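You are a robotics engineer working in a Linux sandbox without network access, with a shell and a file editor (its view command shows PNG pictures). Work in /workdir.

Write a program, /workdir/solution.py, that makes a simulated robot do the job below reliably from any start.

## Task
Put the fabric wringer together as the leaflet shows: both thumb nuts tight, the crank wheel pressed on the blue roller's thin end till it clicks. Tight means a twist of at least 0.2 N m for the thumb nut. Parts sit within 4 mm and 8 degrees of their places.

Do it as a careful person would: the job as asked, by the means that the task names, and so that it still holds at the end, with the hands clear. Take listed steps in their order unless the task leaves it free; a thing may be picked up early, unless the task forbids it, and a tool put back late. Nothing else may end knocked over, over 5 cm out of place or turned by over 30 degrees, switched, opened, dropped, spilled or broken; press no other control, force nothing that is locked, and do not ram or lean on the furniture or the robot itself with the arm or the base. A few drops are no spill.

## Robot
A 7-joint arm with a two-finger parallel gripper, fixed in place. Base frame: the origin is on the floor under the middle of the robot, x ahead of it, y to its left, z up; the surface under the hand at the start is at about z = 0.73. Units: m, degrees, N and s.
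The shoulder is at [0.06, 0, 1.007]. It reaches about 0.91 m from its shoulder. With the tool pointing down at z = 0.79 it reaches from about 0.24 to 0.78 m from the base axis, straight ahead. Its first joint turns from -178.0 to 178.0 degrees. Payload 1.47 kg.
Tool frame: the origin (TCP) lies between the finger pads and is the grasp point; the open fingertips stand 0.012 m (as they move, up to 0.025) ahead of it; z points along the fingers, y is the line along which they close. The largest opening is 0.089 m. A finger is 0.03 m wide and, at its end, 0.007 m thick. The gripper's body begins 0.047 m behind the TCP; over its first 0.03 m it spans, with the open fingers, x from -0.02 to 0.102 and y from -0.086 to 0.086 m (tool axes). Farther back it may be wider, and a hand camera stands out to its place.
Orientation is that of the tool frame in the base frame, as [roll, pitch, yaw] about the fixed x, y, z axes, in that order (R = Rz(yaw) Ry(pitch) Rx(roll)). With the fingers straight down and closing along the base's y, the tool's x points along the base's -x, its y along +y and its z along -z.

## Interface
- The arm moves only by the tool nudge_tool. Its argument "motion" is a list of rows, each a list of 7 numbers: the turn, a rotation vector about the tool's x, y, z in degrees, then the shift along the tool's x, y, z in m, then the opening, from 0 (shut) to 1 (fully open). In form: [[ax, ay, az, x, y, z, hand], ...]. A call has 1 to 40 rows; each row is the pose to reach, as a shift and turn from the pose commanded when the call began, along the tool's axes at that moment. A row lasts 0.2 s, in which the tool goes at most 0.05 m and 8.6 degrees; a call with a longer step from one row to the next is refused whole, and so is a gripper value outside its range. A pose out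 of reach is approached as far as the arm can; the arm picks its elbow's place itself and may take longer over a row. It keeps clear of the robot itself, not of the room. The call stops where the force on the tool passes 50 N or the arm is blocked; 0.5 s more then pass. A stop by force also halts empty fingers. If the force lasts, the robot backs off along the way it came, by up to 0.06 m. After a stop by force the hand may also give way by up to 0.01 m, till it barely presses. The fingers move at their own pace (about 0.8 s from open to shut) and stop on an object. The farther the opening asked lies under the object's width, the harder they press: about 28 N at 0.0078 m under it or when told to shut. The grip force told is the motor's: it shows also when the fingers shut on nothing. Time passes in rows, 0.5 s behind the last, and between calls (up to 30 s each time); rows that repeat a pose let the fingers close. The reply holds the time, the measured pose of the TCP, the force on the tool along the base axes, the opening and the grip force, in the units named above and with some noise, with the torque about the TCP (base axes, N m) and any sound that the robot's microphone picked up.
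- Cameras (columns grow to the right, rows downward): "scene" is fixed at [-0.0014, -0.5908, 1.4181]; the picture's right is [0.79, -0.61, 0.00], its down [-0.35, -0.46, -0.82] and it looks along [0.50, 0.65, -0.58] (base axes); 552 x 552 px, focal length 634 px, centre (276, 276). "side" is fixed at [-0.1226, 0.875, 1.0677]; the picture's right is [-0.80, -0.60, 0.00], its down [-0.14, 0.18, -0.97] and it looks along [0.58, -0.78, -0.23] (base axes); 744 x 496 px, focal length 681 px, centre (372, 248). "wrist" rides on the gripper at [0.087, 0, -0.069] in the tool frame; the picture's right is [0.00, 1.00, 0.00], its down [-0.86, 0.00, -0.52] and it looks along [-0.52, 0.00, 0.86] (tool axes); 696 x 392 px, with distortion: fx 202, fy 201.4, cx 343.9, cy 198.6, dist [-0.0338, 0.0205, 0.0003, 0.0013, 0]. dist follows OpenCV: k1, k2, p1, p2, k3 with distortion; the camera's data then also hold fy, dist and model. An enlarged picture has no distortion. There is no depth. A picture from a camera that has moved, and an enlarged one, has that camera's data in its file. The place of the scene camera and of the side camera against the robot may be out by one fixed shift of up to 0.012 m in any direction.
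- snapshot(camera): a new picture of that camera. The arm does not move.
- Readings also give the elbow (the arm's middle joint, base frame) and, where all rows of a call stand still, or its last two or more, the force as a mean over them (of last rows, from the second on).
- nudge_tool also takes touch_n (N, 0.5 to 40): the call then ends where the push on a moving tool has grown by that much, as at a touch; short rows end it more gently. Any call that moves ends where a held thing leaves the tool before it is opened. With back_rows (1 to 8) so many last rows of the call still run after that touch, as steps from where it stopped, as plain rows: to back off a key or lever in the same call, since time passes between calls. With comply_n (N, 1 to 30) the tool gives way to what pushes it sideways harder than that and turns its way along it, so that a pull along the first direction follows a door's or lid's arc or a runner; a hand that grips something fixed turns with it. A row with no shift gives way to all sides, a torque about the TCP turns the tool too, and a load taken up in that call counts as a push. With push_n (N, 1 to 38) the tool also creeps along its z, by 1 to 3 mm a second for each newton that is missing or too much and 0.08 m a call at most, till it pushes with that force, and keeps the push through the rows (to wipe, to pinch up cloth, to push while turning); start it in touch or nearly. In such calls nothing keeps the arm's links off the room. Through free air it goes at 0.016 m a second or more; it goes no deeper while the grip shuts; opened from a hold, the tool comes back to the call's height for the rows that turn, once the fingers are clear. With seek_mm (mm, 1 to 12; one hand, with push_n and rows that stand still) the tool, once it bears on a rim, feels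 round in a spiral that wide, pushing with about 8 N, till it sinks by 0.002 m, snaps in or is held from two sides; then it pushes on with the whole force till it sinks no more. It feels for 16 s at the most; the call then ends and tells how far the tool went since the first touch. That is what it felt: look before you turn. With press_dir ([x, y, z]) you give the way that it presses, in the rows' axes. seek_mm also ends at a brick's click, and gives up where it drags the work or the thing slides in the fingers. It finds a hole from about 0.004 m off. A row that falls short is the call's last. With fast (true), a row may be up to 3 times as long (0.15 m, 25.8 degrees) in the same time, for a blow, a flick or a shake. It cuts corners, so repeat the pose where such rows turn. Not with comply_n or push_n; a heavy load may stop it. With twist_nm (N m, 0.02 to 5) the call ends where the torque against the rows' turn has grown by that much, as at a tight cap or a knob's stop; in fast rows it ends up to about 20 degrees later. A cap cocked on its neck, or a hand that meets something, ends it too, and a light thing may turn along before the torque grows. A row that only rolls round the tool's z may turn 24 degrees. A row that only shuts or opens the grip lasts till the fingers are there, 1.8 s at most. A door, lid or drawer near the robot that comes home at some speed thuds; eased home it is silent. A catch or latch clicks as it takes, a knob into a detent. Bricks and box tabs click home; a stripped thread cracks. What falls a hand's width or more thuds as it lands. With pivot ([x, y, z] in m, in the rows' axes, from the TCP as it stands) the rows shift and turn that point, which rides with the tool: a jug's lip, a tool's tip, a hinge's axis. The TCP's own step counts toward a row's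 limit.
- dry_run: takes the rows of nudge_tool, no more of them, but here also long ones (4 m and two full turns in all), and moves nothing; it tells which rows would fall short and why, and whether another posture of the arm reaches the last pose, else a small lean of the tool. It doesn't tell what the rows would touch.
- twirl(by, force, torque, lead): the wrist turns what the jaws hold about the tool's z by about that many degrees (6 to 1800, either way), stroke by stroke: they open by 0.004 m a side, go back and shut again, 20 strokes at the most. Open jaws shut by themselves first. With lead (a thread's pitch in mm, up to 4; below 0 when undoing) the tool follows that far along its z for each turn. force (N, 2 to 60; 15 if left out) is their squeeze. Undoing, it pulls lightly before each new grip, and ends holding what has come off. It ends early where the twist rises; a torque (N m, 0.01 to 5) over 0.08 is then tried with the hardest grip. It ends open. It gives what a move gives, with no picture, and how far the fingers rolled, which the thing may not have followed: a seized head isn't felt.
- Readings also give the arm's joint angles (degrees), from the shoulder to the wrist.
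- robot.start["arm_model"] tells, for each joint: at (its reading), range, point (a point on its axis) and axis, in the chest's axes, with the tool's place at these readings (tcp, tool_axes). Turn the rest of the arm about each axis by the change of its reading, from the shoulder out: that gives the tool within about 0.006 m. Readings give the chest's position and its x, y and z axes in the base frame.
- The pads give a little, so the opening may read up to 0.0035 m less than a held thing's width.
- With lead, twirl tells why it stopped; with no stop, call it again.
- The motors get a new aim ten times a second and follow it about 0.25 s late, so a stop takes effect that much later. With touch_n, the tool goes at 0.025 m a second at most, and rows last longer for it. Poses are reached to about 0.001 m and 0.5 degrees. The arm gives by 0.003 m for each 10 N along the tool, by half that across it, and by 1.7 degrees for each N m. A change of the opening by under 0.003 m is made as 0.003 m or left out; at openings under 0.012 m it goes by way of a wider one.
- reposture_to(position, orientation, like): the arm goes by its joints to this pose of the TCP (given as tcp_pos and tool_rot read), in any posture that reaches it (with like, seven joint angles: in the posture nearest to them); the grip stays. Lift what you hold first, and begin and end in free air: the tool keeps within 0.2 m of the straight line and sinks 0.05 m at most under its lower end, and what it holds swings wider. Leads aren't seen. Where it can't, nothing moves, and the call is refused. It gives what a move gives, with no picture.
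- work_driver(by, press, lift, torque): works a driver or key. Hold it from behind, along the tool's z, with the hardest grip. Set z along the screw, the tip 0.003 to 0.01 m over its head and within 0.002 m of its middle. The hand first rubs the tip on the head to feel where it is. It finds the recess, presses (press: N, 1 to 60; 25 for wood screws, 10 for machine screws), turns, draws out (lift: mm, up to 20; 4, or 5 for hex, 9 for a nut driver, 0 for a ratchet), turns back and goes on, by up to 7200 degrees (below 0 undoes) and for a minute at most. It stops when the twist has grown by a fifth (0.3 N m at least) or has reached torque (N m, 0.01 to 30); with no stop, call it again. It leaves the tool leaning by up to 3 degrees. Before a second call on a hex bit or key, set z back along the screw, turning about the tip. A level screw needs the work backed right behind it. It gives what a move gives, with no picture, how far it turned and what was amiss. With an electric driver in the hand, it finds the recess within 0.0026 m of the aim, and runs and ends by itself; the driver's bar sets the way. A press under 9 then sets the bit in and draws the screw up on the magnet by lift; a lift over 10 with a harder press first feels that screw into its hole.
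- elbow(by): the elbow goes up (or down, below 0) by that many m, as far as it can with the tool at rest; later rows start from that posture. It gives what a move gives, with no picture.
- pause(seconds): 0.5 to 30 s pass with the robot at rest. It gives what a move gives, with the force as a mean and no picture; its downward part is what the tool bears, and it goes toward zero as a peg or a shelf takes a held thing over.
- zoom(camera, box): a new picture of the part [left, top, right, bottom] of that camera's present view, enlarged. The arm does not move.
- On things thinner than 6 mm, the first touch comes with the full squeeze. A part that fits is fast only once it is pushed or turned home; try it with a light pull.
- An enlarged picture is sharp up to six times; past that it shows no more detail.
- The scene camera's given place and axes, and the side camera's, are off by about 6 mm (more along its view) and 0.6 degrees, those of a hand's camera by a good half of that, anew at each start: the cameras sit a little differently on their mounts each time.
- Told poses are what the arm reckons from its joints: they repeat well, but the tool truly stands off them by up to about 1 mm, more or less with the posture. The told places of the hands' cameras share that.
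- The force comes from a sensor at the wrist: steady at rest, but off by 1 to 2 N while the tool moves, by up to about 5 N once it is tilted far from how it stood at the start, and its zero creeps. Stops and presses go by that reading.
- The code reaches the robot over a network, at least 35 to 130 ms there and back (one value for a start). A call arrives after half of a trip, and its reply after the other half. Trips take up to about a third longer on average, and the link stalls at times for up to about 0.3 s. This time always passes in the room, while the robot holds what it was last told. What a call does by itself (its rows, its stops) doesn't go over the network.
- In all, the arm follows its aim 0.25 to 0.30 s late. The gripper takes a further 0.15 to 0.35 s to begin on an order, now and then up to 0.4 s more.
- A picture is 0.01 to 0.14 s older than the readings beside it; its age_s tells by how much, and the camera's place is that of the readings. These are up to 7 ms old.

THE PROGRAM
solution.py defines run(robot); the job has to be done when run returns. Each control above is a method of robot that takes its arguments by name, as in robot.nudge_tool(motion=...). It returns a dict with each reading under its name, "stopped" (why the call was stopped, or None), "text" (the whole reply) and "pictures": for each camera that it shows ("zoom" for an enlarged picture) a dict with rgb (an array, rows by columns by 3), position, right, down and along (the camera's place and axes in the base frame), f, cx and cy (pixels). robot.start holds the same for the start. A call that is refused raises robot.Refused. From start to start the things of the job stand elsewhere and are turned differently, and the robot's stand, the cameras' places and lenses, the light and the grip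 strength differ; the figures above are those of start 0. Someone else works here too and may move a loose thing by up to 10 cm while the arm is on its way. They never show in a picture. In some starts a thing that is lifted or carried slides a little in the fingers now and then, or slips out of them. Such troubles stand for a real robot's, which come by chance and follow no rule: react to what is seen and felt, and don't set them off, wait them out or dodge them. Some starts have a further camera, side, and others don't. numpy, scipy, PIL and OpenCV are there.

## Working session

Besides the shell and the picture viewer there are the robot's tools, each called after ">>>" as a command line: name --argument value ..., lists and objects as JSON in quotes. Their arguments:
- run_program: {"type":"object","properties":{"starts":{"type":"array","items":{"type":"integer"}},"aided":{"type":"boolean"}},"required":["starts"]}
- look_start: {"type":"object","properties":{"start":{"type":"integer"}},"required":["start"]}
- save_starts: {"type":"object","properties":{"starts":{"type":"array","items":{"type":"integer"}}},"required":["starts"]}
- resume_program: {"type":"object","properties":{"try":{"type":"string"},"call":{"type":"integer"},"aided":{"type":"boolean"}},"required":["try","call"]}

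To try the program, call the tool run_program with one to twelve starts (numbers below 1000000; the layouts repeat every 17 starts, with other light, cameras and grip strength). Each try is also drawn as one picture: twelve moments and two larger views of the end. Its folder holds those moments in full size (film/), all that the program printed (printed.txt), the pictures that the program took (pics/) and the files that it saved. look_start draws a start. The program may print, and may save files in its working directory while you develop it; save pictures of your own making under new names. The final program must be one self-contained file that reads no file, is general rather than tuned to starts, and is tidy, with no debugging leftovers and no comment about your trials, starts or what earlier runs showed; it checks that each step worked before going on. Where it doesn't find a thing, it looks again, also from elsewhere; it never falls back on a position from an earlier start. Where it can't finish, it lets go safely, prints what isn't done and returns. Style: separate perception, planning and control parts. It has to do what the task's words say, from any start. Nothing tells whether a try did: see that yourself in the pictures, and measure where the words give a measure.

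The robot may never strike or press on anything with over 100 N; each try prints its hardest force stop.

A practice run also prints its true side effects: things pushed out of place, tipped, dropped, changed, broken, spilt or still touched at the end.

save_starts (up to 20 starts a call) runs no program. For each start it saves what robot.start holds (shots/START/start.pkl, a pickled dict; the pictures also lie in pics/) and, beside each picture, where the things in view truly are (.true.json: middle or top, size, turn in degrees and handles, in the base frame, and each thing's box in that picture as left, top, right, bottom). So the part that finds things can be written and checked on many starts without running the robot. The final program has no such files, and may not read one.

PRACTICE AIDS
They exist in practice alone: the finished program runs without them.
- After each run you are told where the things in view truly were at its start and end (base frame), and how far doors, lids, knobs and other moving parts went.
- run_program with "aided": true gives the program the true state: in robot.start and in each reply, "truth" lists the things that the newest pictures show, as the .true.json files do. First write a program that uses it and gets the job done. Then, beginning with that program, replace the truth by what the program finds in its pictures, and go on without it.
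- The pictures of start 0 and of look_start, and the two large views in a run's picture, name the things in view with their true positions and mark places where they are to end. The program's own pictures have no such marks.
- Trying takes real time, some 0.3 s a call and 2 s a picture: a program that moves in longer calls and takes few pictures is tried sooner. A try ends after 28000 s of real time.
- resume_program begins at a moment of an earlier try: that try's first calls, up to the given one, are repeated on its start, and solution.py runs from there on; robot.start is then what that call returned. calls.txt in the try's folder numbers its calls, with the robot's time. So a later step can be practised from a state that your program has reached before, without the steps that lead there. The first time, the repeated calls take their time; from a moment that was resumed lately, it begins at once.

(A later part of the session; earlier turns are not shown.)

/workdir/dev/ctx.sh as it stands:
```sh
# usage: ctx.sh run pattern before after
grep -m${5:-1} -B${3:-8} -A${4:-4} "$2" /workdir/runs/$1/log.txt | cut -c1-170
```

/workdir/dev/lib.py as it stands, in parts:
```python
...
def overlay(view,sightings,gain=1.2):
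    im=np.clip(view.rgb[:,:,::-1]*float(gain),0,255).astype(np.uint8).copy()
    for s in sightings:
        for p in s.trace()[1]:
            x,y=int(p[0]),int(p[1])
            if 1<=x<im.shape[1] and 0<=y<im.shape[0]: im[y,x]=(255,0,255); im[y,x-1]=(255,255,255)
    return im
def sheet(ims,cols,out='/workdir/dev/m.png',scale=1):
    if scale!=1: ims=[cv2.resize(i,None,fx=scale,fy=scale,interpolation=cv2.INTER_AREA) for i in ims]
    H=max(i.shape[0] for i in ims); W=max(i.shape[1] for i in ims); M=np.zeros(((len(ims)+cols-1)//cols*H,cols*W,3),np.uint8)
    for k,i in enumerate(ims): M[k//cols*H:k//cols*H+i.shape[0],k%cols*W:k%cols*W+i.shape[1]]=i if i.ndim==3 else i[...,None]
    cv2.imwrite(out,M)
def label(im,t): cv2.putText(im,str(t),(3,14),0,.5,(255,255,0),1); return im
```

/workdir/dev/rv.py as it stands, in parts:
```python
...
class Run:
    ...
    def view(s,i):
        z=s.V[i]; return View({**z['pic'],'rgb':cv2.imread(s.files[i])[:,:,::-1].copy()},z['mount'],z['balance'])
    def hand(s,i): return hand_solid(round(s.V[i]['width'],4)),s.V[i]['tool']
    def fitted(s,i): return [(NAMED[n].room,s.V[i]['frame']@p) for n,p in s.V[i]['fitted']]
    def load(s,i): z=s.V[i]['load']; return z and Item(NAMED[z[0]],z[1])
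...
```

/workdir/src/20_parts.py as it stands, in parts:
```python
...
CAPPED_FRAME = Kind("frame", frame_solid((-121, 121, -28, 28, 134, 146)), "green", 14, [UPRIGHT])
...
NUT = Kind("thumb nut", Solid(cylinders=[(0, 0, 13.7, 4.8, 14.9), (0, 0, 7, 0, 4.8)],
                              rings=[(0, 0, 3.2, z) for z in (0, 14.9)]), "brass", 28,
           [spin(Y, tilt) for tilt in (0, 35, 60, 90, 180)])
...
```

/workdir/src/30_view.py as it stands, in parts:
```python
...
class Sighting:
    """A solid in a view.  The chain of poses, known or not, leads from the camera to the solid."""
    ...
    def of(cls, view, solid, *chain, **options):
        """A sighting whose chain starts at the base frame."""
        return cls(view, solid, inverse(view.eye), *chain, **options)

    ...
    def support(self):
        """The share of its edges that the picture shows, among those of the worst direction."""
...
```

>>> run_program --starts '[1,2,3,4,7,14,16,9]' --aided true

```text
start 1: the program ran to its end; ended at 1167 s after 481 calls; force stops 0; side effects: none; picture: runs/027_start1/film.png
truly, at the start (base frame, m): wringer frame middle [0.437, 0.465, 0.819], turned -45.0 degrees; drip pan middle [0.628, 0.189, 0.747], turned -45.0 degrees; blue drive roller middle [0.221, 0.667, 0.764], turned -135.0 degrees; white roller middle [0.265, 0.725, 0.764], turned -135.0 degrees; top bar middle [0.144, 0.603, 0.745], turned -45.0 degrees; brass bearing middle [0.351, 0.33, 0.748], turned -163.0 degrees; pressure block middle [0.261, 0.483, 0.752], turned -38.0 degrees; red spring middle [0.342, 0.419, 0.749], turned 141.0 degrees; guide rod middle [0.667, 0.271, 0.757], turned 45.0 degrees; brass bearing middle [0.264, 0.346, 0.748], turned 5.0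 degrees; pressure block middle [0.45, 0.301, 0.752], turned -148.0 degrees; red spring middle [0.391, 0.375, 0.749], turned 88.0 degrees; guide rod middle [0.701, 0.305, 0.757], turned 45.0 degrees; thumb nut middle [0.343, 0.252, 0.746], turned -48.0 degrees; thumb nut middle [0.421, 0.247, 0.746], turned 165.0 degrees; crank wheel middle [0.585, 0.091, 0.767], turned -45.0 degrees
truly, at the end (base frame, m): wringer frame middle [0.437, 0.465, 0.819], turned -45.0 degrees; drip pan middle [0.438, 0.466, 0.76], turned 135.0 degrees; blue drive roller middle [0.444, 0.459, 0.791], turned -135.0 degrees; white roller middle [0.438, 0.466, 0.827], turned -135.0 degrees; top bar middle [0.436, 0.466, 0.879], turned -45.0 degrees; brass bearing middle [0.362, 0.539, 0.775], turned 135.0 degrees; pressure block middle [0.511, 0.391, 0.847], turned -45.0 degrees; red spring middle [0.362, 0.539, 0.862], turned 60.0 degrees; guide rod middle [0.464, 0.503, 0.813], turned 30.0 degrees; brass bearing middle [0.511, 0.39, 0.775], turned -44.0 degrees; pressure block middle [0.362, 0.54, 0.847], turned 135.0 degrees; red spring middle [0.511, 0.39, 0.862], turned 29.0 degrees; guide rod middle [0.55, 0.59, 0.739], turned -138.0 degrees; thumb nut middle [0.35, 0.527, 0.892], turned -32.0 degrees; thumb nut middle [0.524, 0.403, 0.892], turned 158.0 degrees; crank wheel middle [0.586, 0.091, 0.767], turned -45.0 degrees
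guide rod: it has slid in the fingers
guide rod: it doesn't sit right
guide rod: the hand can't get at it
guide rod: it doesn't sit right
guide rod: it isn't where it was seen
guide rod: it isn't where it was seen
guide rod: it is nowhere to be seen
guide rod: it isn't where it was seen
Not fitted: guide rod, guide rod, crank wheel
real 1903 cpu 238

start 2: the program ran to its end; ended at 493 s after 303 calls; force stops 0; side effects: none; picture: runs/027_start2/film.png
truly, at the start (base frame, m): wringer frame middle [0.61, 0.076, 0.819], turned -179.0 degrees; drip pan middle [0.587, -0.34, 0.747], turned -91.0 degrees; blue drive roller middle [0.645, 0.284, 0.764], turned 179.0 degrees; white roller middle [0.717, 0.293, 0.764], turned 179.0 degrees; top bar middle [0.545, 0.296, 0.745], turned -91.0 degrees; brass bearing middle [0.45, 0.059, 0.748], turned 42.0 degrees; pressure block middle [0.451, 0.14, 0.752], turned -154.0 degrees; red spring middle [0.576, -0.177, 0.749], turned 109.0 degrees; guide rod middle [0.673, -0.311, 0.757], turned -1.0 degrees; brass bearing middle [0.56, -0.038, 0.748], turned -5.0 degrees; pressure block middle [0.642, -0.103, 0.752], turned 96.0 degrees; red spring middle [0.405, -0.127, 0.74], turned 167.0 degrees; guide rod middle [0.721, -0.312, 0.757], turned -1.0 degrees; thumb nut middle [0.54, -0.09, 0.746], turned 111.0 degrees; thumb nut middle [0.429, 0.002, 0.746], turned -61.0 degrees; crank wheel middle [0.487, -0.379, 0.767], turned -91.0 degrees
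truly, at the end (base frame, m): wringer frame middle [0.61, 0.076, 0.819], turned -179.0 degrees; drip pan middle [0.61, 0.076, 0.76], turned 1.0 degrees; blue drive roller middle [0.6, 0.075, 0.791], turned 90.0 degrees; white roller middle [0.609, 0.077, 0.827], turned 91.0 degrees; top bar middle [0.545, 0.296, 0.745], turned -91.0 degrees; brass bearing middle [0.715, 0.076, 0.775], turned 0.0 degrees; pressure block middle [0.714, 0.077, 0.847], turned -180.0 degrees; red spring middle [0.576, -0.177, 0.749], turned 109.0 degrees; guide rod middle [0.673, -0.311, 0.757], turned -1.0 degrees; brass bearing middle [0.504, 0.074, 0.775], turned -179.0 degrees; pressure block middle [0.505, 0.075, 0.847], turned -179.0 degrees; red spring middle [0.405, -0.127, 0.74], turned 167.0 degrees; guide rod middle [0.721, -0.312, 0.757], turned -1.0 degrees; thumb nut middle [0.541, -0.09, 0.746], turned 111.0 degrees; thumb nut middle [0.429, 0.002, 0.746], turned -61.0 degrees; crank wheel middle [0.487, -0.379, 0.767], turned -91.0 degrees
white roller: it has slid in the fingers
spring: the fingers didn't close on the part
spring: the fingers didn't close on the part
spring: the fingers didn't close on the part
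spring: the fingers didn't close on the part
spring: the fingers didn't close on the part
spring: the fingers didn't close on the part
spring: the fingers didn't close on the part
spring: the fingers didn't close on the part
Not fitted: spring, spring, top bar, thumb nut, thumb nut, guide rod, guide rod, crank wheel
real 638 cpu 73

start 3: the program ran to its end; ended at 1111 s after 459 calls; force stops 0; side effects: none; picture: runs/027_start3/film.png
truly, at the start (base frame, m): wringer frame middle [0.437, 0.465, 0.819], turned -45.0 degrees; drip pan middle [0.628, 0.189, 0.747], turned -45.0 degrees; blue drive roller middle [0.221, 0.667, 0.764], turned -135.0 degrees; white roller middle [0.265, 0.725, 0.764], turned -135.0 degrees; top bar middle [0.144, 0.603, 0.745], turned -45.0 degrees; brass bearing middle [0.322, 0.276, 0.748], turned 129.0 degrees; pressure block middle [0.39, 0.204, 0.752], turned 25.0 degrees; red spring middle [0.243, 0.424, 0.749], turned -4.0 degrees; guide rod middle [0.667, 0.271, 0.757], turned 45.0 degrees; brass bearing middle [0.277, 0.338, 0.748], turned 147.0 degrees; pressure block middle [0.32, 0.364, 0.752], turned -51.0 degrees; red spring middle [0.442, 0.315, 0.749], turned -128.0 degrees; guide rod middle [0.701, 0.305, 0.757], turned 45.0 degrees; thumb nut middle [0.535, 0.325, 0.746], turned -50.0 degrees; thumb nut middle [0.521, 0.162, 0.746], turned -45.0 degrees; crank wheel middle [0.585, 0.091, 0.767], turned -45.0 degrees
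truly, at the end (base frame, m): wringer frame middle [0.437, 0.465, 0.819], turned -45.0 degrees; drip pan middle [0.436, 0.466, 0.76], turned 135.0 degrees; blue drive roller middle [0.443, 0.459, 0.791], turned -135.0 degrees; white roller middle [0.436, 0.467, 0.827], turned -135.0 degrees; top bar middle [0.436, 0.465, 0.879], turned -45.0 degrees; brass bearing middle [0.362, 0.54, 0.775], turned 135.0 degrees; pressure block middle [0.362, 0.54, 0.848], turned -45.0 degrees; red spring middle [0.362, 0.54, 0.862], turned -30.0 degrees; guide rod middle [0.47, 0.497, 0.809], turned -135.0 degrees; brass bearing middle [0.511, 0.391, 0.775], turned 135.0 degrees; pressure block middle [0.511, 0.391, 0.847], turned -45.0 degrees; red spring middle [0.51, 0.391, 0.862], turned -90.0 degrees; guide rod middle [0.406, 0.432, 0.809], turned 45.0 degrees; thumb nut middle [0.35, 0.527, 0.892], turned 34.0 degrees; thumb nut middle [0.524, 0.403, 0.892], turned -36.0 degrees; crank wheel middle [0.542, 0.361, 0.791], turned 45.0 degrees
guide rod: it has slid in the fingers
crank wheel: it has slid in the fingers
The wringer is assembled.
real 1921 cpu 189

start 4: the program ran to its end; ended at 1002 s after 420 calls; force stops 0; side effects: none; picture: runs/027_start4/film.png
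truly, at the start (base frame, m): wringer frame middle [0.485, 0.43, 0.819], turned -46.0 degrees; drip pan middle [0.67, 0.151, 0.747], turned -46.0 degrees; blue drive roller middle [0.273, 0.636, 0.764], turned -136.0 degrees; white roller middle [0.318, 0.693, 0.764], turned -136.0 degrees; top bar middle [0.194, 0.574, 0.745], turned -46.0 degrees; brass bearing middle [0.409, 0.375, 0.748], turned -96.0 degrees; pressure block middle [0.413, 0.183, 0.752], turned 32.0 degrees; red spring middle [0.271, 0.358, 0.749], turned 29.0 degrees; guide rod middle [0.711, 0.232, 0.757], turned 44.0 degrees; brass bearing middle [0.262, 0.426, 0.748], turned 163.0 degrees; pressure block middle [0.421, 0.323, 0.752], turned -38.0 degrees; red spring middle [0.375, 0.256, 0.749], turned 40.0 degrees; guide rod middle [0.745, 0.265, 0.757], turned 44.0 degrees; thumb nut middle [0.449, 0.211, 0.746], turned 82.0 degrees; thumb nut middle [0.464, 0.28, 0.746], turned -124.0 degrees; crank wheel middle [0.626, 0.053, 0.767], turned -46.0 degrees
truly, at the end (base frame, m): wringer frame middle [0.485, 0.43, 0.819], turned -46.0 degrees; drip pan middle [0.485, 0.43, 0.76], turned 134.0 degrees; blue drive roller middle [0.491, 0.423, 0.791], turned -136.0 degrees; white roller middle [0.486, 0.431, 0.827], turned -136.0 degrees; top bar middle [0.485, 0.431, 0.879], turned -46.0 degrees; brass bearing middle [0.413, 0.506, 0.775], turned 134.0 degrees; pressure block middle [0.413, 0.506, 0.847], turned 134.0 degrees; red spring middle [0.412, 0.505, 0.862], turned 12.0 degrees; guide rod middle [0.517, 0.462, 0.809], turned -136.0 degrees; brass bearing middle [0.558, 0.354, 0.775], turned 134.0 degrees; pressure block middle [0.558, 0.354, 0.847], turned -46.0 degrees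; red spring middle [0.558, 0.353, 0.862], turned 44.0 degrees; guide rod middle [0.452, 0.4, 0.809], turned 44.0 degrees; thumb nut middle [0.57, 0.367, 0.892], turned 73.0 degrees; thumb nut middle [0.399, 0.494, 0.892], turned -103.0 degrees; crank wheel middle [0.588, 0.323, 0.791], turned -136.0 degrees
drip pan: it has slid in the fingers
The wringer is assembled.
real 1770 cpu 138

start 7: the program ran to its end; ended at 474 s after 305 calls; force stops 0; side effects: none; picture: runs/027_start7/film.png
truly, at the start (base frame, m): wringer frame middle [0.403, -0.302, 0.819], turned -136.0 degrees; drip pan middle [0.124, -0.489, 0.747], turned -136.0 degrees; blue drive roller middle [0.608, -0.09, 0.764], turned 134.0 degrees; white roller middle [0.665, -0.135, 0.764], turned 134.0 degrees; top bar middle [0.545, -0.011, 0.745], turned -136.0 degrees; brass bearing middle [0.172, -0.23, 0.748], turned 180.0 degrees; pressure block middle [0.317, -0.249, 0.752], turned -104.0 degrees; red spring middle [0.351, -0.012, 0.737], turned -136.0 degrees; guide rod middle [0.205, -0.529, 0.757], turned -46.0 degrees; brass bearing middle [0.275, -0.295, 0.748], turned 144.0 degrees; pressure block middle [0.227, -0.181, 0.752], turned 41.0 degrees; red spring middle [0.385, -0.172, 0.749], turned 128.0 degrees; guide rod middle [0.238, -0.564, 0.757], turned -46.0 degrees; thumb nut middle [0.23, -0.356, 0.746], turned 83.0 degrees; thumb nut middle [0.26, -0.134, 0.746], turned -102.0 degrees; crank wheel middle [0.026, -0.445, 0.767], turned -136.0 degrees
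truly, at the end (base frame, m): wringer frame middle [0.403, -0.302, 0.819], turned -136.0 degrees; drip pan middle [0.403, -0.303, 0.76], turned 44.0 degrees; blue drive roller middle [0.396, -0.31, 0.791], turned 134.0 degrees; white roller middle [0.404, -0.303, 0.827], turned 134.0 degrees; top bar middle [0.545, -0.011, 0.745], turned -136.0 degrees; brass bearing middle [0.327, -0.376, 0.775], turned -136.0 degrees; pressure block middle [0.328, -0.376, 0.847], turned 44.0 degrees; red spring middle [0.351, -0.012, 0.737], turned -136.0 degrees; guide rod middle [0.205, -0.529, 0.757], turned -46.0 degrees; brass bearing middle [0.478, -0.229, 0.775], turned 44.0 degrees; pressure block middle [0.478, -0.23, 0.847], turned 44.0 degrees; red spring middle [0.328, -0.375, 0.862], turned 70.0 degrees; guide rod middle [0.238, -0.564, 0.757], turned -46.0 degrees; thumb nut middle [0.23, -0.356, 0.746], turned 83.0 degrees; thumb nut middle [0.26, -0.134, 0.746], turned -102.0 degrees; crank wheel middle [0.026, -0.445, 0.767], turned -136.0 degrees
pressure block: the part left the fingers
spring: the fingers didn't close on the part
spring: the fingers didn't close on the part
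spring: the fingers didn't close on the part
spring: the fingers didn't close on the part
spring: the fingers didn't close on the part
spring: the fingers didn't close on the part
spring: the fingers didn't close on the part
spring: the fingers didn't close on the part
Not fitted: spring, top bar, thumb nut, thumb nut, guide rod, guide rod, crank wheel
real 585 cpu 59

start 14: the program ran to its end; ended at 1343 s after 574 calls; force stops 0; side effects: none; picture: runs/027_start14/film.png
truly, at the start (base frame, m): wringer frame middle [0.474, 0.442, 0.819], turned -44.0 degrees; drip pan middle [0.668, 0.168, 0.747], turned -44.0 degrees; blue drive roller middle [0.256, 0.641, 0.764], turned -134.0 degrees; white roller middle [0.299, 0.699, 0.764], turned -134.0 degrees; top bar middle [0.179, 0.576, 0.745], turned -44.0 degrees; brass bearing middle [0.239, 0.435, 0.748], turned -81.0 degrees; pressure block middle [0.35, 0.287, 0.752], turned 154.0 degrees; red spring middle [0.547, 0.302, 0.749], turned 76.0 degrees; guide rod middle [0.706, 0.25, 0.757], turned 46.0 degrees; brass bearing middle [0.459, 0.318, 0.748], turned -99.0 degrees; pressure block middle [0.316, 0.44, 0.752], turned -125.0 degrees; red spring middle [0.317, 0.324, 0.749], turned 6.0 degrees; guide rod middle [0.74, 0.284, 0.757], turned 46.0 degrees; thumb nut middle [0.364, 0.216, 0.743], turned 132.0 degrees; thumb nut middle [0.429, 0.178, 0.746], turned 55.0 degrees; crank wheel middle [0.627, 0.069, 0.767], turned -44.0 degrees
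truly, at the end (base frame, m): wringer frame middle [0.474, 0.442, 0.819], turned -44.0 degrees; drip pan middle [0.475, 0.442, 0.76], turned 136.0 degrees; blue drive roller middle [0.48, 0.435, 0.791], turned -134.0 degrees; white roller middle [0.474, 0.443, 0.827], turned -134.0 degrees; top bar middle [0.474, 0.443, 0.879], turned -44.0 degrees; brass bearing middle [0.398, 0.515, 0.775], turned 136.0 degrees; pressure block middle [0.549, 0.368, 0.847], turned 136.0 degrees; red spring middle [0.399, 0.515, 0.862], turned -171.0 degrees; guide rod middle [0.506, 0.475, 0.809], turned -134.0 degrees; brass bearing middle [0.549, 0.368, 0.775], turned -44.0 degrees; pressure block middle [0.399, 0.515, 0.847], turned 136.0 degrees; red spring middle [0.549, 0.368, 0.862], turned 1.0 degrees; guide rod middle [0.443, 0.408, 0.809], turned 46.0 degrees; thumb nut middle [0.387, 0.502, 0.892], turned -178.0 degrees; thumb nut middle [0.562, 0.381, 0.892], turned 45.0 degrees; crank wheel middle [0.579, 0.338, 0.791], turned 46.0 degrees
drip pan: it has slid in the fingers
drip pan: it has slid in the fingers
thumb nut: the part doesn't keep still
thumb nut: the arm can't change its posture: it found no way there; nothing moved
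guide rod: it has slid in the fingers
crank wheel: it has slid in the fingers
The wringer is assembled.
real 2239 cpu 214

start 16: the program ran to its end; ended at 1087 s after 600 calls; force stops 0; side effects: none; picture: runs/027_start16/film.png
truly, at the start (base frame, m): wringer frame middle [0.464, 0.313, 0.819], turned -46.0 degrees; drip pan middle [0.652, 0.035, 0.747], turned -46.0 degrees; blue drive roller middle [0.251, 0.517, 0.764], turned -136.0 degrees; white roller middle [0.295, 0.575, 0.764], turned -136.0 degrees; top bar middle [0.172, 0.455, 0.745], turned -46.0 degrees; brass bearing middle [0.219, 0.264, 0.748], turned 54.0 degrees; pressure block middle [0.421, 0.066, 0.752], turned -129.0 degrees; red spring middle [0.318, 0.312, 0.749], turned -164.0 degrees; guide rod middle [0.692, 0.116, 0.757], turned 44.0 degrees; brass bearing middle [0.379, 0.108, 0.748], turned 56.0 degrees; pressure block middle [0.26, 0.304, 0.752], turned 61.0 degrees; red spring middle [0.462, 0.168, 0.749], turned 22.0 degrees; guide rod middle [0.726, 0.15, 0.757], turned 44.0 degrees; thumb nut middle [0.558, 0.188, 0.746], turned -149.0 degrees; thumb nut middle [0.321, 0.127, 0.742], turned 90.0 degrees; crank wheel middle [0.608, -0.063, 0.767], turned -46.0 degrees
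truly, at the end (base frame, m): wringer frame middle [0.464, 0.313, 0.819], turned -46.0 degrees; drip pan middle [0.464, 0.314, 0.76], turned -46.0 degrees; blue drive roller middle [0.471, 0.307, 0.791], turned -135.0 degrees; white roller middle [0.464, 0.315, 0.827], turned 44.0 degrees; top bar middle [0.464, 0.314, 0.879], turned 134.0 degrees; brass bearing middle [0.39, 0.388, 0.775], turned -46.0 degrees; pressure block middle [0.537, 0.239, 0.847], turned -46.0 degrees; red spring middle [0.39, 0.388, 0.862], turned 155.0 degrees; guide rod middle [0.692, 0.116, 0.757], turned 44.0 degrees; brass bearing middle [0.537, 0.237, 0.775], turned 134.0 degrees; pressure block middle [0.391, 0.389, 0.847], turned 134.0 degrees; red spring middle [0.537, 0.239, 0.862], turned 57.0 degrees; guide rod middle [0.726, 0.15, 0.757], turned 44.0 degrees; thumb nut middle [0.55, 0.25, 0.892], turned -122.0 degrees; thumb nut middle [0.321, 0.126, 0.742], turned 85.0 degrees; crank wheel middle [0.608, -0.063, 0.767], turned -46.0 degrees
white roller: it has slid in the fingers
white roller: it has slid in the fingers
white roller: it has slid in the fingers
top bar: it has slid in the fingers
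thumb nut: it binds before it is down
thumb nut: it isn't where it was seen
thumb nut: it isn't where it was seen
thumb nut: it isn't where it was seen
thumb nut: it isn't where it was seen
thumb nut: it isn't where it was seen
thumb nut: it isn't where it was seen
thumb nut: it isn't where it was seen
Not fitted: thumb nut, thumb nut, guide rod, guide rod, crank wheel
real 1508 cpu 98

start 9: the program ran to its end; ended at 1114 s after 475 calls; force stops 0; side effects: none; picture: runs/027_start9/film.png
truly, at the start (base frame, m): wringer frame middle [0.421, 0.355, 0.819], turned -44.0 degrees; drip pan middle [0.615, 0.082, 0.747], turned -44.0 degrees; blue drive roller middle [0.202, 0.553, 0.764], turned -134.0 degrees; white roller middle [0.245, 0.612, 0.764], turned -134.0 degrees; top bar middle [0.125, 0.489, 0.745], turned -44.0 degrees; brass bearing middle [0.425, 0.19, 0.748], turned 28.0 degrees; pressure block middle [0.486, 0.204, 0.752], turned -31.0 degrees; red spring middle [0.309, 0.314, 0.749], turned 108.0 degrees; guide rod middle [0.653, 0.163, 0.757], turned 46.0 degrees; brass bearing middle [0.265, 0.232, 0.748], turned -44.0 degrees; pressure block middle [0.292, 0.168, 0.752], turned 25.0 degrees; red spring middle [0.324, 0.141, 0.749], turned -152.0 degrees; guide rod middle [0.687, 0.198, 0.757], turned 46.0 degrees; thumb nut middle [0.464, 0.096, 0.746], turned -44.0 degrees; thumb nut middle [0.509, 0.053, 0.746], turned -44.0 degrees; crank wheel middle [0.574, -0.018, 0.767], turned -44.0 degrees
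truly, at the end (base frame, m): wringer frame middle [0.421, 0.355, 0.819], turned -44.0 degrees; drip pan middle [0.421, 0.354, 0.76], turned -44.0 degrees; blue drive roller middle [0.426, 0.348, 0.791], turned -134.0 degrees; white roller middle [0.419, 0.356, 0.827], turned 45.0 degrees; top bar middle [0.421, 0.354, 0.879], turned 136.0 degrees; brass bearing middle [0.495, 0.281, 0.775], turned -44.0 degrees; pressure block middle [0.345, 0.428, 0.847], turned -44.0 degrees; red spring middle [0.496, 0.283, 0.862], turned 41.0 degrees; guide rod middle [0.451, 0.387, 0.809], turned -134.0 degrees; brass bearing middle [0.345, 0.428, 0.775], turned -44.0 degrees; pressure block middle [0.496, 0.282, 0.847], turned -44.0 degrees; red spring middle [0.345, 0.428, 0.862], turned -139.0 degrees; guide rod middle [0.389, 0.321, 0.809], turned 46.0 degrees; thumb nut middle [0.508, 0.294, 0.892], turned -33.0 degrees; thumb nut middle [0.333, 0.415, 0.892], turned 2.0 degrees; crank wheel middle [0.526, 0.251, 0.791], turned 46.0 degrees
bearing: it has slid in the fingers
pressure block: it isn't where it was seen
thumb nut: the frame is nowhere to be seen
guide rod: it has slid in the fingers
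The wringer is assembled.
real 1971 cpu 188
```

```bash
cd /workdir; bash dev/ctx.sh 027_start2 "didn't close" 7 12 1 | cut -c1-190; echo; bash dev/ctx.sh 027_start7 "didn't close" 6 7 1| cut -c1-190; echo; grep -h SLID runs/027_*/log.txt | cut -c1-150
```

```text
237 386s   frame pic51 0.86 [0.2 0.1 1. ][0. 0. 0.]
237 386s  fitted pressure block True None pic51:0.93/0.71 true[ 0.   0.1 -1.1] tilt0
237 386s STEP spring 1
240 395s   find spring97
240 395s  confirm spring pic52 [ 2.5 -4.1 -0.1][ 0.3  0.4 -0. ] up 1.0 z 0.0 true[-3.4  1.2 -9.4] tilt0
240 395s  pick spring cost 0.5 tilt 0 0 drop 5 open 30 [-12. -10.  -7. 148.  -2.  41.   2.]
242 399s   feel False from [ 1.  -0.1 -1. ] at [203.3 200.   38.7] off [ 0.1 -1.1 -0.9] F [0.  0.2 0.1] T [-4.  0.  0.] w 0.028
244 401s SETBACK the fingers didn't close on the part ['fit', 'fetch', 'take', 'grip']
245 402s STEP spring 2
248 407s   find spring96
248 407s  confirm spring pic53 [-0.1 -1.   0. ][0. 0. 0.] up 1.0 z 0.0 true[-3.3  2.2 -9.4] tilt0
248 407s  pick spring cost 0.5 tilt 0 0 drop 5 open 30 [-13.  -9.  -7. 147.  -1.  42.  10.]
250 410s   feel False from [ 0.5 -0.8 -1. ] at [203.2 201.6  39.4] off [-0.2 -0.5 -0.2] F [ 0.  -0.1  0.3] T [2. 0. 2.] w 0.03
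252 413s SETBACK the fingers didn't close on the part ['fit', 'fetch', 'take', 'grip']
253 414s STEP spring 3
256 418s   find spring91
256 418s  confirm spring pic54 [0.5 1.3 0. ][0. 0. 0.] up 1.0 z 0.0 true[-3.8  0.8 -9.4] tilt0
256 418s  pick spring cost 0.5 tilt 0 0 drop 5 open 30 [-12.  -8.  -9. 147.  -2.  42.  -9.]
258 422s   feel False from [ 0.7 -0.5 -0.9] at [202.9 199.9  38.9] off [ 0.1 -0.8 -0.7] F [-0.1  0.   0.3] T [-1.  0.  0.] w 0.03
260 425s SETBACK the fingers didn't close on the part ['fit', 'fetch', 'take', 'grip']

238 381s   find spring86
238 381s  confirm spring pic52 [-0.3 -0.6 -7.6][-3.7  0.3 -0. ] up -0.0 z 6.8 true[-2.3  9.7 -9. ] tilt90
242 390s   find spring85
242 390s  confirm spring pic53 [ 0.  -5.3  4.6][-1.4 -0.   0. ] up 0.0 z 6.8 true[-2.8  3.  -9. ] tilt90
242 390s  pick spring cost 6.1 tilt 58 32 drop 0 open 30 [ -38.   29.   14.  105.   14.  101. -160.]
244 394s   feel False from [0.1 0.5 1.2] at [-166.4 -217.7   27.4] off [-0.1  0.1  0.7] F [ 0.   0.  -0.1] T [ 0. -2.  0.] w 0.0299
246 397s SETBACK the fingers didn't close on the part ['fit', 'fetch', 'take', 'grip']
247 398s STEP spring 2
250 400s   find spring83
250 400s  confirm spring pic54 [ 0.  -0.2 -0. ][ 0.5  0.  -0. ] up -0.0 z 6.8 true[-2.9  2.8 -9. ] tilt90
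250 400s  pick spring cost 8.1 tilt 58 32 drop 0 open 30 [ -37.   30.   16.  105.   14.  100. -160.]
252 404s   feel False from [-0.3 -0.1  1. ] at [-166.9 -217.7   27.5] off [-0.6  0.1  0.8] F [0.1 0.2 0.1] T [-1.  1.  1.] w 0.0299
254 407s SETBACK the fingers didn't close on the part ['fit', 'fetch', 'take', 'grip']
255 408s STEP spring 3

333 849s   load pic71 0.74 [ 5.2 -0.1  4.2][ 0.  -1.2  0.2] true[ 6.8 -0.2 -4.9] tilt90 SLID
42 78s   load pic11 0.64 [ 0.8 -0.  -0.7][0.  0.3 0.4] true[ 0.1 -0.2  0.7] tilt0 SLID
65 117s   load pic16 0.73 [-4.4  0.2 -0.5][-0.   1.9  0. ] true[ 4.8 -0.2  1.3] tilt0 SLID
474 1140s   load pic100 0.78 [ 4.  -0.2 -0.4][ 0.   1.1 -0. ] true[ 3.8 -0.3  0.6] tilt90 SLID
478 1149s   load pic101 0.82 [-0.1 -0.2  3. ][ 0.  -2.1  0.2] true[ 4.4  0.4 -2.8] tilt91 SLID
540 1288s   load pic114 0.92 [ 3.6  0.3 -2.5][ 0.  -0.2  0. ] true[-0.2 -0.4  1.5] tilt90 SLID
134 227s   load pic30 0.75 [-0.1  0.3 -1.1][ 0.  -1.6  0. ] true[-0.6 -0.2  2.3] tilt90 SLID
155 259s   load pic34 0.63 [0.4 0.4 2.7][ 0.  -3.4 -0. ] true[-0.5 -0.5  1.7] tilt86 SLID
159 268s   load pic35 0.93 [ 0.9 -0.2 -0.7][-0.  -4.7 -0. ] true[ 1.3 -0.7  1. ] tilt85 SLID
176 292s   load pic38 0.69 [-0.2  0.3 -2. ][ 0.  -2.2  0.2] true[0.  0.2 3.5] tilt90 SLID
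198 328s   load pic42 0.65 [0.6 0.3 0.5][0.  0.3 0.1] true[-0.2  0.   1.2] tilt90 SLID
316 502s   load pic67 0.91 [0.3 0.5 2.7][-0.   0.2  0.1] true[-0.3 -0.   1.1] tilt0 SLID
157 275s   load pic35 0.81 [0.6 0.3 0.4][ 0.   0.3 -0. ] true[1.  0.7 0.8] tilt90 SLID
376 935s   load pic80 0.75 [-1.2  0.2 -1.7][-0.  -2.1 -0.1] true[-11.   -0.2   0.2] tilt90 SLID
423 1050s   load pic90 0.96 [ 3.  -0.5 -2.8][-0.1 -1.5  0.1] true[-0.7 -0.8  1.9] tilt89 SLID
40 73s   load pic10 0.63 [ 7.4  0.2 -4.1][-0.1  3.8 -0.2] true[-14.7   0.5   1. ] tilt0 SLID
44 82s   load pic11 0.63 [ 1.2 -0.   1.1][0.  1.1 0.4] true[-16.1  -0.3   0.5] tilt3 SLID
63 111s   load pic15 0.91 [-1.6 -0.   3. ][-0.1  1.4  0.2] true[ 2.1  0.1 -1.2] tilt0 SLID
390 925s   load pic84 0.72 [-1.4 -0.1 -1.4][ 0.   0.4 -0. ] true[ 1.1 -0.5  0.6] tilt90 SLID
```

```bash
cd /workdir && for s in 1 3 14 9; do echo == $s; awk '/STEP guide rod/{f=1} /STEP crank/{f=0} f' runs/027_start$s/log.txt | grep "load\|pick\|fitted\|SETBACK\|ease\|drag" | cut -c1-130 | head -22; done
```

```text
== 1
324 832s  pick guide rod cost 3.9 tilt 0 12 drop 22 open 28 [26. 45. -2. 71.  2. 64. 68.]
328 837s   load pic70 0.69 [-11.5   1.    0. ][-0.   0.1 -0.3] true[11.1 -1.5 -1.2] tilt90 
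333 849s   load pic71 0.74 [ 5.2 -0.1  4.2][ 0.  -1.2  0.2] true[ 6.8 -0.2 -4.9] tilt90 SLID
337 858s   load pic72 0.63 [-0.  -0.4 -0. ][-0.   0.  -0.1] true[ 6.  -0.8 -4.6] tilt89 
342 866s SETBACK it has slid in the fingers ['fit', 'line_up', 'aim_at', 'sight', 'watch_load']
345 898s  pick guide rod cost 4.0 tilt 0 12 drop 22 open 28 [25. 45. -2. 71.  2. 64. 68.]
349 902s   load pic74 0.71 [-4.8 -0.  -0.1][ 0.   0.  -0.1] true[ 7.3 -1.2 -2.9] tilt90 
354 914s   load pic75 0.54 [ 0.   0.5 -0. ][-0. -0. -0.] true[ 8.6 -0.9 -2.9] tilt90 
356 917s   load pic76 0.61 [ 0.  -0.1 -0. ][-0.   0.  -0.1] true[ 8.4 -0.2 -2.8] tilt90 
359 921s   ease True 24.0 [ 0.3  0.3 22.7]
371 934s  fitted guide rod False [-3.3 -2.3 -7.8][ 1.4 -1.5  0. ] pic77:0.43/0.78 pic78:0.53/0.81 true[-5.   6.8  3.2] tilt93
371 934s SETBACK it doesn't sit right ['fit', 'check']
374 965s SETBACK the hand can't get at it ['fit', 'fetch']
380 991s  pick guide rod cost 4.3 tilt 0 12 drop 22 open 28 [  16.   62.   25.   43.  -22.   78. -103.]
384 996s   load pic83 0.71 [-3.9  0.5 -0. ][-0.  -0.  -0.1] true[ 3.6  0.  -1.2] tilt90 
391 1013s   load pic84 0.72 [ 0. -0.  0.][ 0.   0.  -0.1] true[ 2.6 -0.2 -0.9] tilt90 
393 1016s   load pic85 0.51 [ 0.  -0.2  0. ][0. 0. 0.] true[ 2.6 -0.4 -1.2] tilt90 
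396 1020s   ease True 24.0 [-0.7  0.  22.2]
408 1035s  fitted guide rod False [-2.6 -2.4 -7.6][ 1.2 -1.2  0. ] pic88:0.43/0.75 true[-4.9  7.1  3.6] tilt93
408 1035s SETBACK it doesn't sit right ['fit', 'check']
411 1043s SETBACK it isn't where it was seen ['fit', 'fetch', 'inspect', 'confirm']
414 1048s SETBACK it isn't where it was seen ['fit', 'fetch', 'inspect', 'confirm']
== 3
344 855s  pick guide rod cost 3.9 tilt 0 12 drop 22 open 28 [26. 46. -3. 69.  2. 65. 68.]
348 861s   load pic74 0.78 [-0.2  0.   0. ][-0. -0. -0.] true[ 0.1 -0.   0.4] tilt90 
353 872s   load pic75 0.51 [-0.   0.3  0. ][ 0.  -0.   0.1] true[-0.2 -0.3 -0. ] tilt90 
355 876s   load pic76 0.79 [-0.  -0.2  0. ][-0.   0.  -0.1] true[ 0.3 -0.4  1. ] tilt90 
358 879s   ease True 24.0 [ 0.3 -0.1 21.7]
364 887s  fitted guide rod True None pic77:0.72/0.62 true[-0.2  0.2 -3.6] tilt90
367 918s  pick guide rod cost 3.0 tilt 0 40 drop 0 open 28 [27. 62. -3. 40.  3. 78. 69.]
371 923s   load pic79 0.66 [12.  -0.1  0. ][ 0. -0. -0.] true[-12.5  -0.2  -0.7] tilt90 
376 935s   load pic80 0.75 [-1.2  0.2 -1.7][-0.  -2.1 -0.1] true[-11.   -0.2   0.2] tilt90 SLID
380 943s   load pic81 0.7 [-0.  -0.2  0. ][ 0. -0.  0.] true[-11.4   0.    1. ] tilt88 
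385 951s SETBACK it has slid in the fingers ['fit', 'line_up', 'aim_at', 'sight', 'watch_load']
391 993s  pick guide rod cost 3.1 tilt 0 40 drop 0 open 28 [29. 60. -6. 45.  6. 75. 69.]
395 998s   load pic84 0.66 [-0.3  0.2  0. ][-0. -0.  0.] true[0.2 0.2 0.1] tilt90 
400 1010s   load pic85 0.47 [-0.  -0.3  0. ][ 0.  -0.  -0.2] true[ 0.5 -0.   0.3] tilt90 
402 1014s   load pic86 0.7 [-0.   0.4  0. ][0.  0.  0.1] true[-0.  -0.5  0.2] tilt90 
405 1018s   ease True 3.0 [0.8 0.2 1. ]
406 1019s   ease True 2.0 [ 0.7  0.3 -0.2]
412 1030s  fitted guide rod True None pic87:0.61/0.63 true[ 1.4 -1.3  0.1] tilt90
== 14
465 1123s  pick guide rod cost 4.8 tilt 0 12 drop 22 open 28 [23. 54. -2. 55.  2. 71. 64.]
469 1128s   load pic99 0.77 [-7.4  0.6  0. ][-0.   0.1 -0.5] true[ 8.7 -0.6  0.1] tilt90 
474 1140s   load pic100 0.78 [ 4.  -0.2 -0.4][ 0.   1.1 -0. ] true[ 3.8 -0.3  0.6] tilt90 SLID
478 1149s   load pic101 0.82 [-0.1 -0.2  3. ][ 0.  -2.1  0.2] true[ 4.4  0.4 -2.8] tilt91 SLID
483 1156s SETBACK it has slid in the fingers ['fit', 'line_up', 'aim_at', 'sight', 'watch_load']
486 1188s  pick guide rod cost 4.7 tilt 0 12 drop 22 open 28 [24. 54. -7. 55.  6. 71. 62.]
490 1193s   load pic103 0.76 [-1.1  0.4  0. ][-0.  -0.1 -0.4] true[ 4.3  0.  -1.2] tilt90 
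495 1204s   load pic104 0.55 [ 0.  -0.1  0. ][ 0.  0. -0.] true[ 3.4 -0.8 -1.1] tilt90 
497 1208s   load pic105 0.64 [0.  0.4 0. ][-0. -0.  0.] true[ 3.7 -1.1 -0.9] tilt90 
500 1212s   ease True 24.0 [ 0.3  0.4 22.3]
506 1219s  fitted guide rod True None pic106:0.66/0.59 true[ 1.1  0.9 -0.4] tilt90
509 1237s  pick guide rod cost 3.3 tilt 10 40 drop 0 open 28 [ 27.  53. -10.  60.  14.  59.  59.]
513 1242s   load pic108 0.61 [-0.6  0.6 -0. ][-0.  -0.1 -0.4] true[ 1.4 -0.6 -0. ] tilt90 
517 1251s   load pic109 0.62 [ 0.  -0.2 -0. ][0. 0. 0.] true[ 2.3 -0.4 -0.4] tilt90 
519 1254s   load pic110 0.83 [ 0.  -0.1 -0. ][ 0.  -0.  -0.1] true[ 1.1 -0.4 -0.3] tilt90 
522 1258s   ease True 3.0 [0.2 0.9 0.4]
523 1259s   ease True 2.0 [0.4 0.9 0.6]
529 1268s  fitted guide rod True None pic111:0.78/0.69 true[ 1.4 -1.5 -1.2] tilt90
== 9
382 912s  pick guide rod cost 3.0 tilt 0 35 drop 6 open 28 [15. 35.  0. 88. -0. 58. 59.]
386 917s   load pic83 0.72 [ 0.5  0.5 -0. ][-0.  0. -0.] true[-0.7 -0.1  0.1] tilt90 
390 925s   load pic84 0.72 [-1.4 -0.1 -1.4][ 0.   0.4 -0. ] true[ 1.1 -0.5  0.6] tilt90 SLID
393 931s   load pic85 0.43 [ 0.  -0.2  0. ][-0.  -0.   0.2] true[1.6 0.2 0.3] tilt90 
398 938s SETBACK it has slid in the fingers ['fit', 'line_up', 'aim_at', 'sight', 'watch_load']
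401 970s  pick guide rod cost 3.0 tilt 0 35 drop 6 open 28 [16. 34. -1. 88.  1. 58. 58.]
405 975s   load pic87 0.62 [-0.1  0.3 -0. ][-0. -0. -0.] true[ 0.3 -0.7 -0.4] tilt90 
409 984s   load pic88 0.72 [-0.  -0.5  0. ][ 0. -0. -0.] true[ 0.5  0.2 -0.3] tilt90 
411 987s   load pic89 0.54 [-0.   0.1  0. ][0. 0. 0.] true[ 0.3 -0.3 -0.6] tilt90 
414 992s   ease True 8.0 [ 0.3 -1.   5.8]
423 1002s  fitted guide rod True None pic91:0.69/0.72 true[ 0.2  0.2 -1.4] tilt90
426 1031s  pick guide rod cost 2.7 tilt 0 40 drop 0 open 28 [22. 44. -8. 72.  6. 64. 59.]
430 1036s   load pic93 0.6 [-0.   0.3 -0. ][-0.   0.   0.1] true[ 0.6 -0.1  0.2] tilt90 
435 1048s   load pic94 0.54 [-0.   0.4 -0. ][-0.   0.   0.1] true[ 0.8 -1.1  0.3] tilt90 
437 1051s   load pic95 0.69 [-0.  -0.2 -0. ][ 0.  -0.  -0.2] true[ 0.5 -0.8 -0.1] tilt90 
440 1056s   ease True 3.0 [-0.3  0.1  1.8]
441 1057s   ease True 2.0 [ 0.4  0.1 -0.1]
450 1069s  fitted guide rod True None pic96:0.60/0.56 pic97:0.69/0.61 true[-0.1 -0.3  0.2] tilt90
```

```bash
cd /workdir && awk '/STEP thumb nut/{f=1} f' runs/027_start16/log.txt | grep -v "  frame\|dry" | cut -c1-150 | head -42; awk '/STEP thumb nut/{f=1} /STEP guide/{f=0} f' runs/027_start14/log.txt | grep "confirm\|pick\|SETBACK\|set_down\|inspect\|dry" | cut -c1-170;  bash dev/ctx.sh 027_start9 "nowhere" 12 3 | cut -c1-150
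```

```text
349 550s STEP thumb nut 1
349 550s  inspect thumb nut
352 554s   find nut90
352 554s  confirm thumb nut pic74 [-0.1 -0.7  0.4][-0.3 -0.1  0. ] up 1.0 z 0.0 true[-0.6  0.3 -1.8] tilt0
355 569s   find nut91
355 569s  confirm thumb nut pic75 [-0.1  0.9  0. ][0. 0. 0.] up 1.0 z 0.0 true[-0.5 -0.6 -1.8] tilt0
355 569s  pick thumb nut cost 1.3 tilt 32 32 drop 0 open 44 [ 20.  32. -17.  97.  40.  73.  45.]
357 573s   feel False from [ 0.  -1.8 -0.7] at [158.5 -21.9  30.6] off [ 0.2 -1.5 -0.8] F [ 0.2 -0.1  0. ] T [1. 1. 0.] w 0.0444
359 575s   load pic76 0.98 [-0.5  0.5 -0.2][ 0.2 -0.1 -1. ] true[1.  1.1 0.8] tilt0 
360 576s  set_down [496.6  46.1 740.3]
363 581s   load pic77 0.97 [ 0.4 -0.2 -0. ][ 0. -0. -0.] true[ 0.5 -0.7  1.5] tilt0 
365 585s   feel True from [ 0.2 -1.7  0.4] at [ 216.  -161.6   30.8] off [-0.2 -1.7  6.3] F [0.3 0.2 0.7] T [ 0. -3.  1.] w 0.0281
371 591s   find nut92
371 591s  confirm thumb nut pic78 [-2.3  0.4  0. ][0. 0. 0.] up 1.0 z 0.0 true[-0.1  0.7 -1.8] tilt0
371 591s  pick thumb nut cost 0.3 tilt 0 0 drop 0 open 44 [ 22.   5. -16. 133.   1.  42.  -5.]
373 595s   feel False from [ 0.5 -0.8  0.1] at [ 213.6 -166.9   28.2] off [-0.  -1.3 -0.1] F [-0.1  0.  -0.1] T [ 1. -2.  0.] w 0.044
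375 597s   load pic79 0.99 [ 0.1 -0.1  0. ][ 0.1  0.1 -0. ] true[-0.2 -0.6  0.7] tilt0 
379 602s   load pic80 0.93 [-0.2  0.1 -0. ][0. 0. 0.] true[ 0.5 -0.3  0.8] tilt0 
381 604s   load pic81 0.95 [-0.1  0.2  0. ][-0.  0.  0.] true[ 0.8 -1.   0.7] tilt0 
384 608s   feel True from [-0.3 -0.7 -1. ] at [104.3  16.7 187.4] off [-0.1 -0.3  6.5] F [0.  0.  0.7] T [-1.  3.  0.] w 0.0278
385 613s   ! nudge_tool stopped in row 4: it sank and bears again, or is held from two sides; the commanded pose is now the measured one
385 613s   push 7 0.004  in row 4: it sank and bears again, or is held from two sides; the commanded pose is now the measured one at [104.   15.8 179.
385 613s   ease True 8.0 [-0.1 -0.5  5.7]
388 682s   twirl False [104.4  17.  178.8] : 1050.0 strokes: 7
389 743s   twirl False [105.   16.9 177.9] : 900.0 strokes: 6
390 778s   ! twirl the twist at the wrist rose to the torque asked for
390 778s   twirl True [104.9  16.8 177.7] : 245.0 strokes: 4 stopped: th
390 778s SETBACK it binds before it is down ['fit', 'tighten']
391 779s STEP thumb nut 2
391 779s  inspect thumb nut
394 782s   find
394 782s SETBACK it isn't where it was seen ['fit', 'fetch', 'inspect', 'confirm']
394 782s STEP thumb nut 3
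397 785s   find nut58
400 789s   find
403 793s   find nut61
406 797s   find
409 800s   find
412 804s   find
415 807s   find nut66
418 811s   find nut62
421 817s   find
351 573s  confirm thumb nut pic75 [1.  0.4 0.4][-0.2  0.3 -0. ] up 1.0 z 0.0 true[ 0.8  0.2 -0.9] tilt0
351 573s  pick thumb nut cost 0.4 tilt 0 0 drop 0 open 44 [ 14.  -1.  12. 141.   0.  40.  -4.]
375 773s  inspect thumb nut
378 776s  confirm thumb nut pic80 [10.4 -0.1 14.8][ -38.8 -108.    -0. ] up 0.85 z 2.9 true[-2.3 -3.6 -5.7] tilt90
381 785s  confirm thumb nut pic81 [ 4.1 -4.6  8.9][ 23.1 -78.5   0. ] up 0.0 z 13.7 true[ -2.2   2.8 -10.1] tilt90
384 792s  confirm thumb nut pic82 [-0.8 -3.1 31.4][-125.6   31.7    0. ] up -0.0 z 13.7 true[ 11.9  16.2 -10.1] tilt90
385 792s   dry would fall short: row 21, 22 (row 21: joint 3, 5 at its end (1 is at the shoulder); short by 0.002 m and 9.0 degrees; another posture of the arm reaches th
389 806s  confirm thumb nut pic83 [-1.2 17.7 33.5][93.4 28.5  0. ] up 0.51 z 8.2 true[  6.6 -10.5  -8.5] tilt90
392 813s  confirm thumb nut pic84 [ 2.4 -9.  -2.7][ 31.7 -19.    0. ] up 0.0 z 5.9 true[ 1.2  0.2 -2.3] tilt90
392 813s SETBACK the part doesn't keep still ['fit', 'fetch', 'take']
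395 820s  confirm thumb nut pic85 [-2.1 -1.1 -1.9][0.2 0.1 0. ] up -0.0 z 3.6 true[-0.2 -1.1 -0. ] tilt90
395 820s  pick thumb nut cost 5.4 tilt 32 58 drop 0 open 44 [112. -36. -61. 171.  76. -34. 101.]
400 827s  set_down [416.7 219.3 739.4]
401 827s   dry would fall short: row 11, 12, 13, 14, 15, 16, 17, 18, 19, 20 (row 11: joint 1 at its end (1 is at the shoulder); short by 0.006 m and 8.0 degrees; another 
403 830s SETBACK the arm can't change its posture: it found no way there; nothing moved ['fit', 'fetch', 'set_down', 'travel', 'swing', 'reposture']
403 830s  set_down [369.7 222.1 743. ]
411 841s  inspect thumb nut
412 841s   dry would fall short: row 26, 27, 28, 29, 30, 31, 32, 33, 34, 35, 36, 37, 38, 39, 40 (row 26: joint 1, 7 at its end (1 is at the shoulder); short by 0.013 m an
416 853s  confirm thumb nut pic88 [ 1.4 -0.6  2.4][-47.8  38.3  -0. ] up 0.8 z 4.6 true[-1.3 -4.1 -7. ] tilt90
419 863s  confirm thumb nut pic89 [-0.5  0.7  1. ][ 47.8 -38.3   0. ] up 0.0 z 5.1 true[ 0.8 -0.2 -1.5] tilt90
422 870s  confirm thumb nut pic90 [-1.5 -0.7 -1.7][0.4 0.2 0. ] up 0.0 z 3.5 true[-0.5 -1.4  0.1] tilt90
422 870s  pick thumb nut cost 7.8 tilt 32 58 drop 0 open 44 [ 47. -15.  -2. 161. 132.  -3.  50.]
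427 876s  set_down [416.7 219.3 739.4]
438 899s  confirm thumb nut pic93 [-0.6 -0.1  0. ][0. 0. 0.] up 1.0 z 0.0 true[ 1.2  0.2 -0.9] tilt0
438 899s  pick thumb nut cost 0.3 tilt 0 0 drop 0 open 44 [ 28.   2.   4. 138.  -1.  41.   2.]
342 674s   find nut97
342 674s  confirm thumb nut pic72 [-0.1  0.3  0.3][-0.2 -0.2 -0. ] up 1.0 z 0.0 true[ 0.6  0.5 -0.8] tilt0
342 674s  pick thumb nut cost 0.3 tilt 0 0 drop 0 open 44 [  4.   8.   2. 130.  -0.  42.  -4.]
344 678s   feel False from [-0.1 -0.1 -0.5] at [ 272.2 -155.9   25.8] off [ 0.2  0.3 -0.2] F [-0.3  0.3  0. ] T [-6. -4.  1.] w 0.0448
346 680s   load pic73 0.98 [-0.4  0.2  0. ][ 0.  -0.1 -0. ] true[ 1.1 -0.5 -0.3] tilt0 
350 686s   load pic74 0.97 [-0.1 -0.   0. ][-0.  0.  0.] true[ 0.9 -0.3  0.7] tilt0 
350 686s   frame pic74 0.5 [-0.9 -0.7 -2.1][0.  0.  0.1]
352 688s   load pic75 0.94 [ 0.1 -0.1  0. ][ 0. -0.  0.] true[0.7 0.  0.7] tilt0 
352 688s   frame pic75 0.46 [-0.2  0.  -0.1][ 0.   0.  -0.1]
355 691s   find
358 694s   find
361 701s   find
361 701s SETBACK the frame is nowhere to be seen ['fit', 'line_up', 'aim_at', 'sight', 'refind_frame']
361 701s STEP thumb nut 2
364 706s   load pic79 0.97 [-0.2 -0.1  0. ][0. 0. 0.] true[ 1.1 -0.2  0.3] tilt0 
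364 706s   frame pic79 0.55 [-0.4  0.9  0.9][ 0.   0.  -0.3]
```

```bash
cd /workdir && cat > /tmp/v.py <<'EOF'
exec(open('/workdir/dev/rv.py').read())
ims=[]
for run,i in (('027_start4',9),('027_start14',16),('027_start1',70),('027_start16',38)):
    R=Run(run); v=R.view(i); it=R.load(i); T=R.V[i]['tool']
    s=Sighting.of(v,it.kind.solid,T@it.pose,screens=[R.hand(i)]); ims.append(label(overlay(v,[s],1.3),f'{run} {i} {s.support():.2f}'))
R=Run('027_start9')
for i in (74,75):
    v=R.view(i); z=R.V[i]; scr=[R.hand(i),(NUT.room,z['tool']@R.load(i).pose),*R.fitted(i)[:-1]]
    s=Sighting.of(v,CAPPED_FRAME.solid,R.V[i+1]['frame'],screens=scr); ims.append(label(overlay(v,[s],1.3),f'{i} {s.support():.2f}'))
sheet(ims,2)
EOF
OMP_NUM_THREADS=1 python /tmp/v.py
```

```text
Traceback (most recent call last):
  File "/tmp/v.py", line 5, in <module>
    s=Sighting.of(v,it.kind.solid,T@it.pose,screens=[R.hand(i)]); ims.append(label(overlay(v,[s],1.3),f'{run} {i} {s.support():.2f}'))
                    ^^^^^^^
AttributeError: 'NoneType' object has no attribute 'kind'
```

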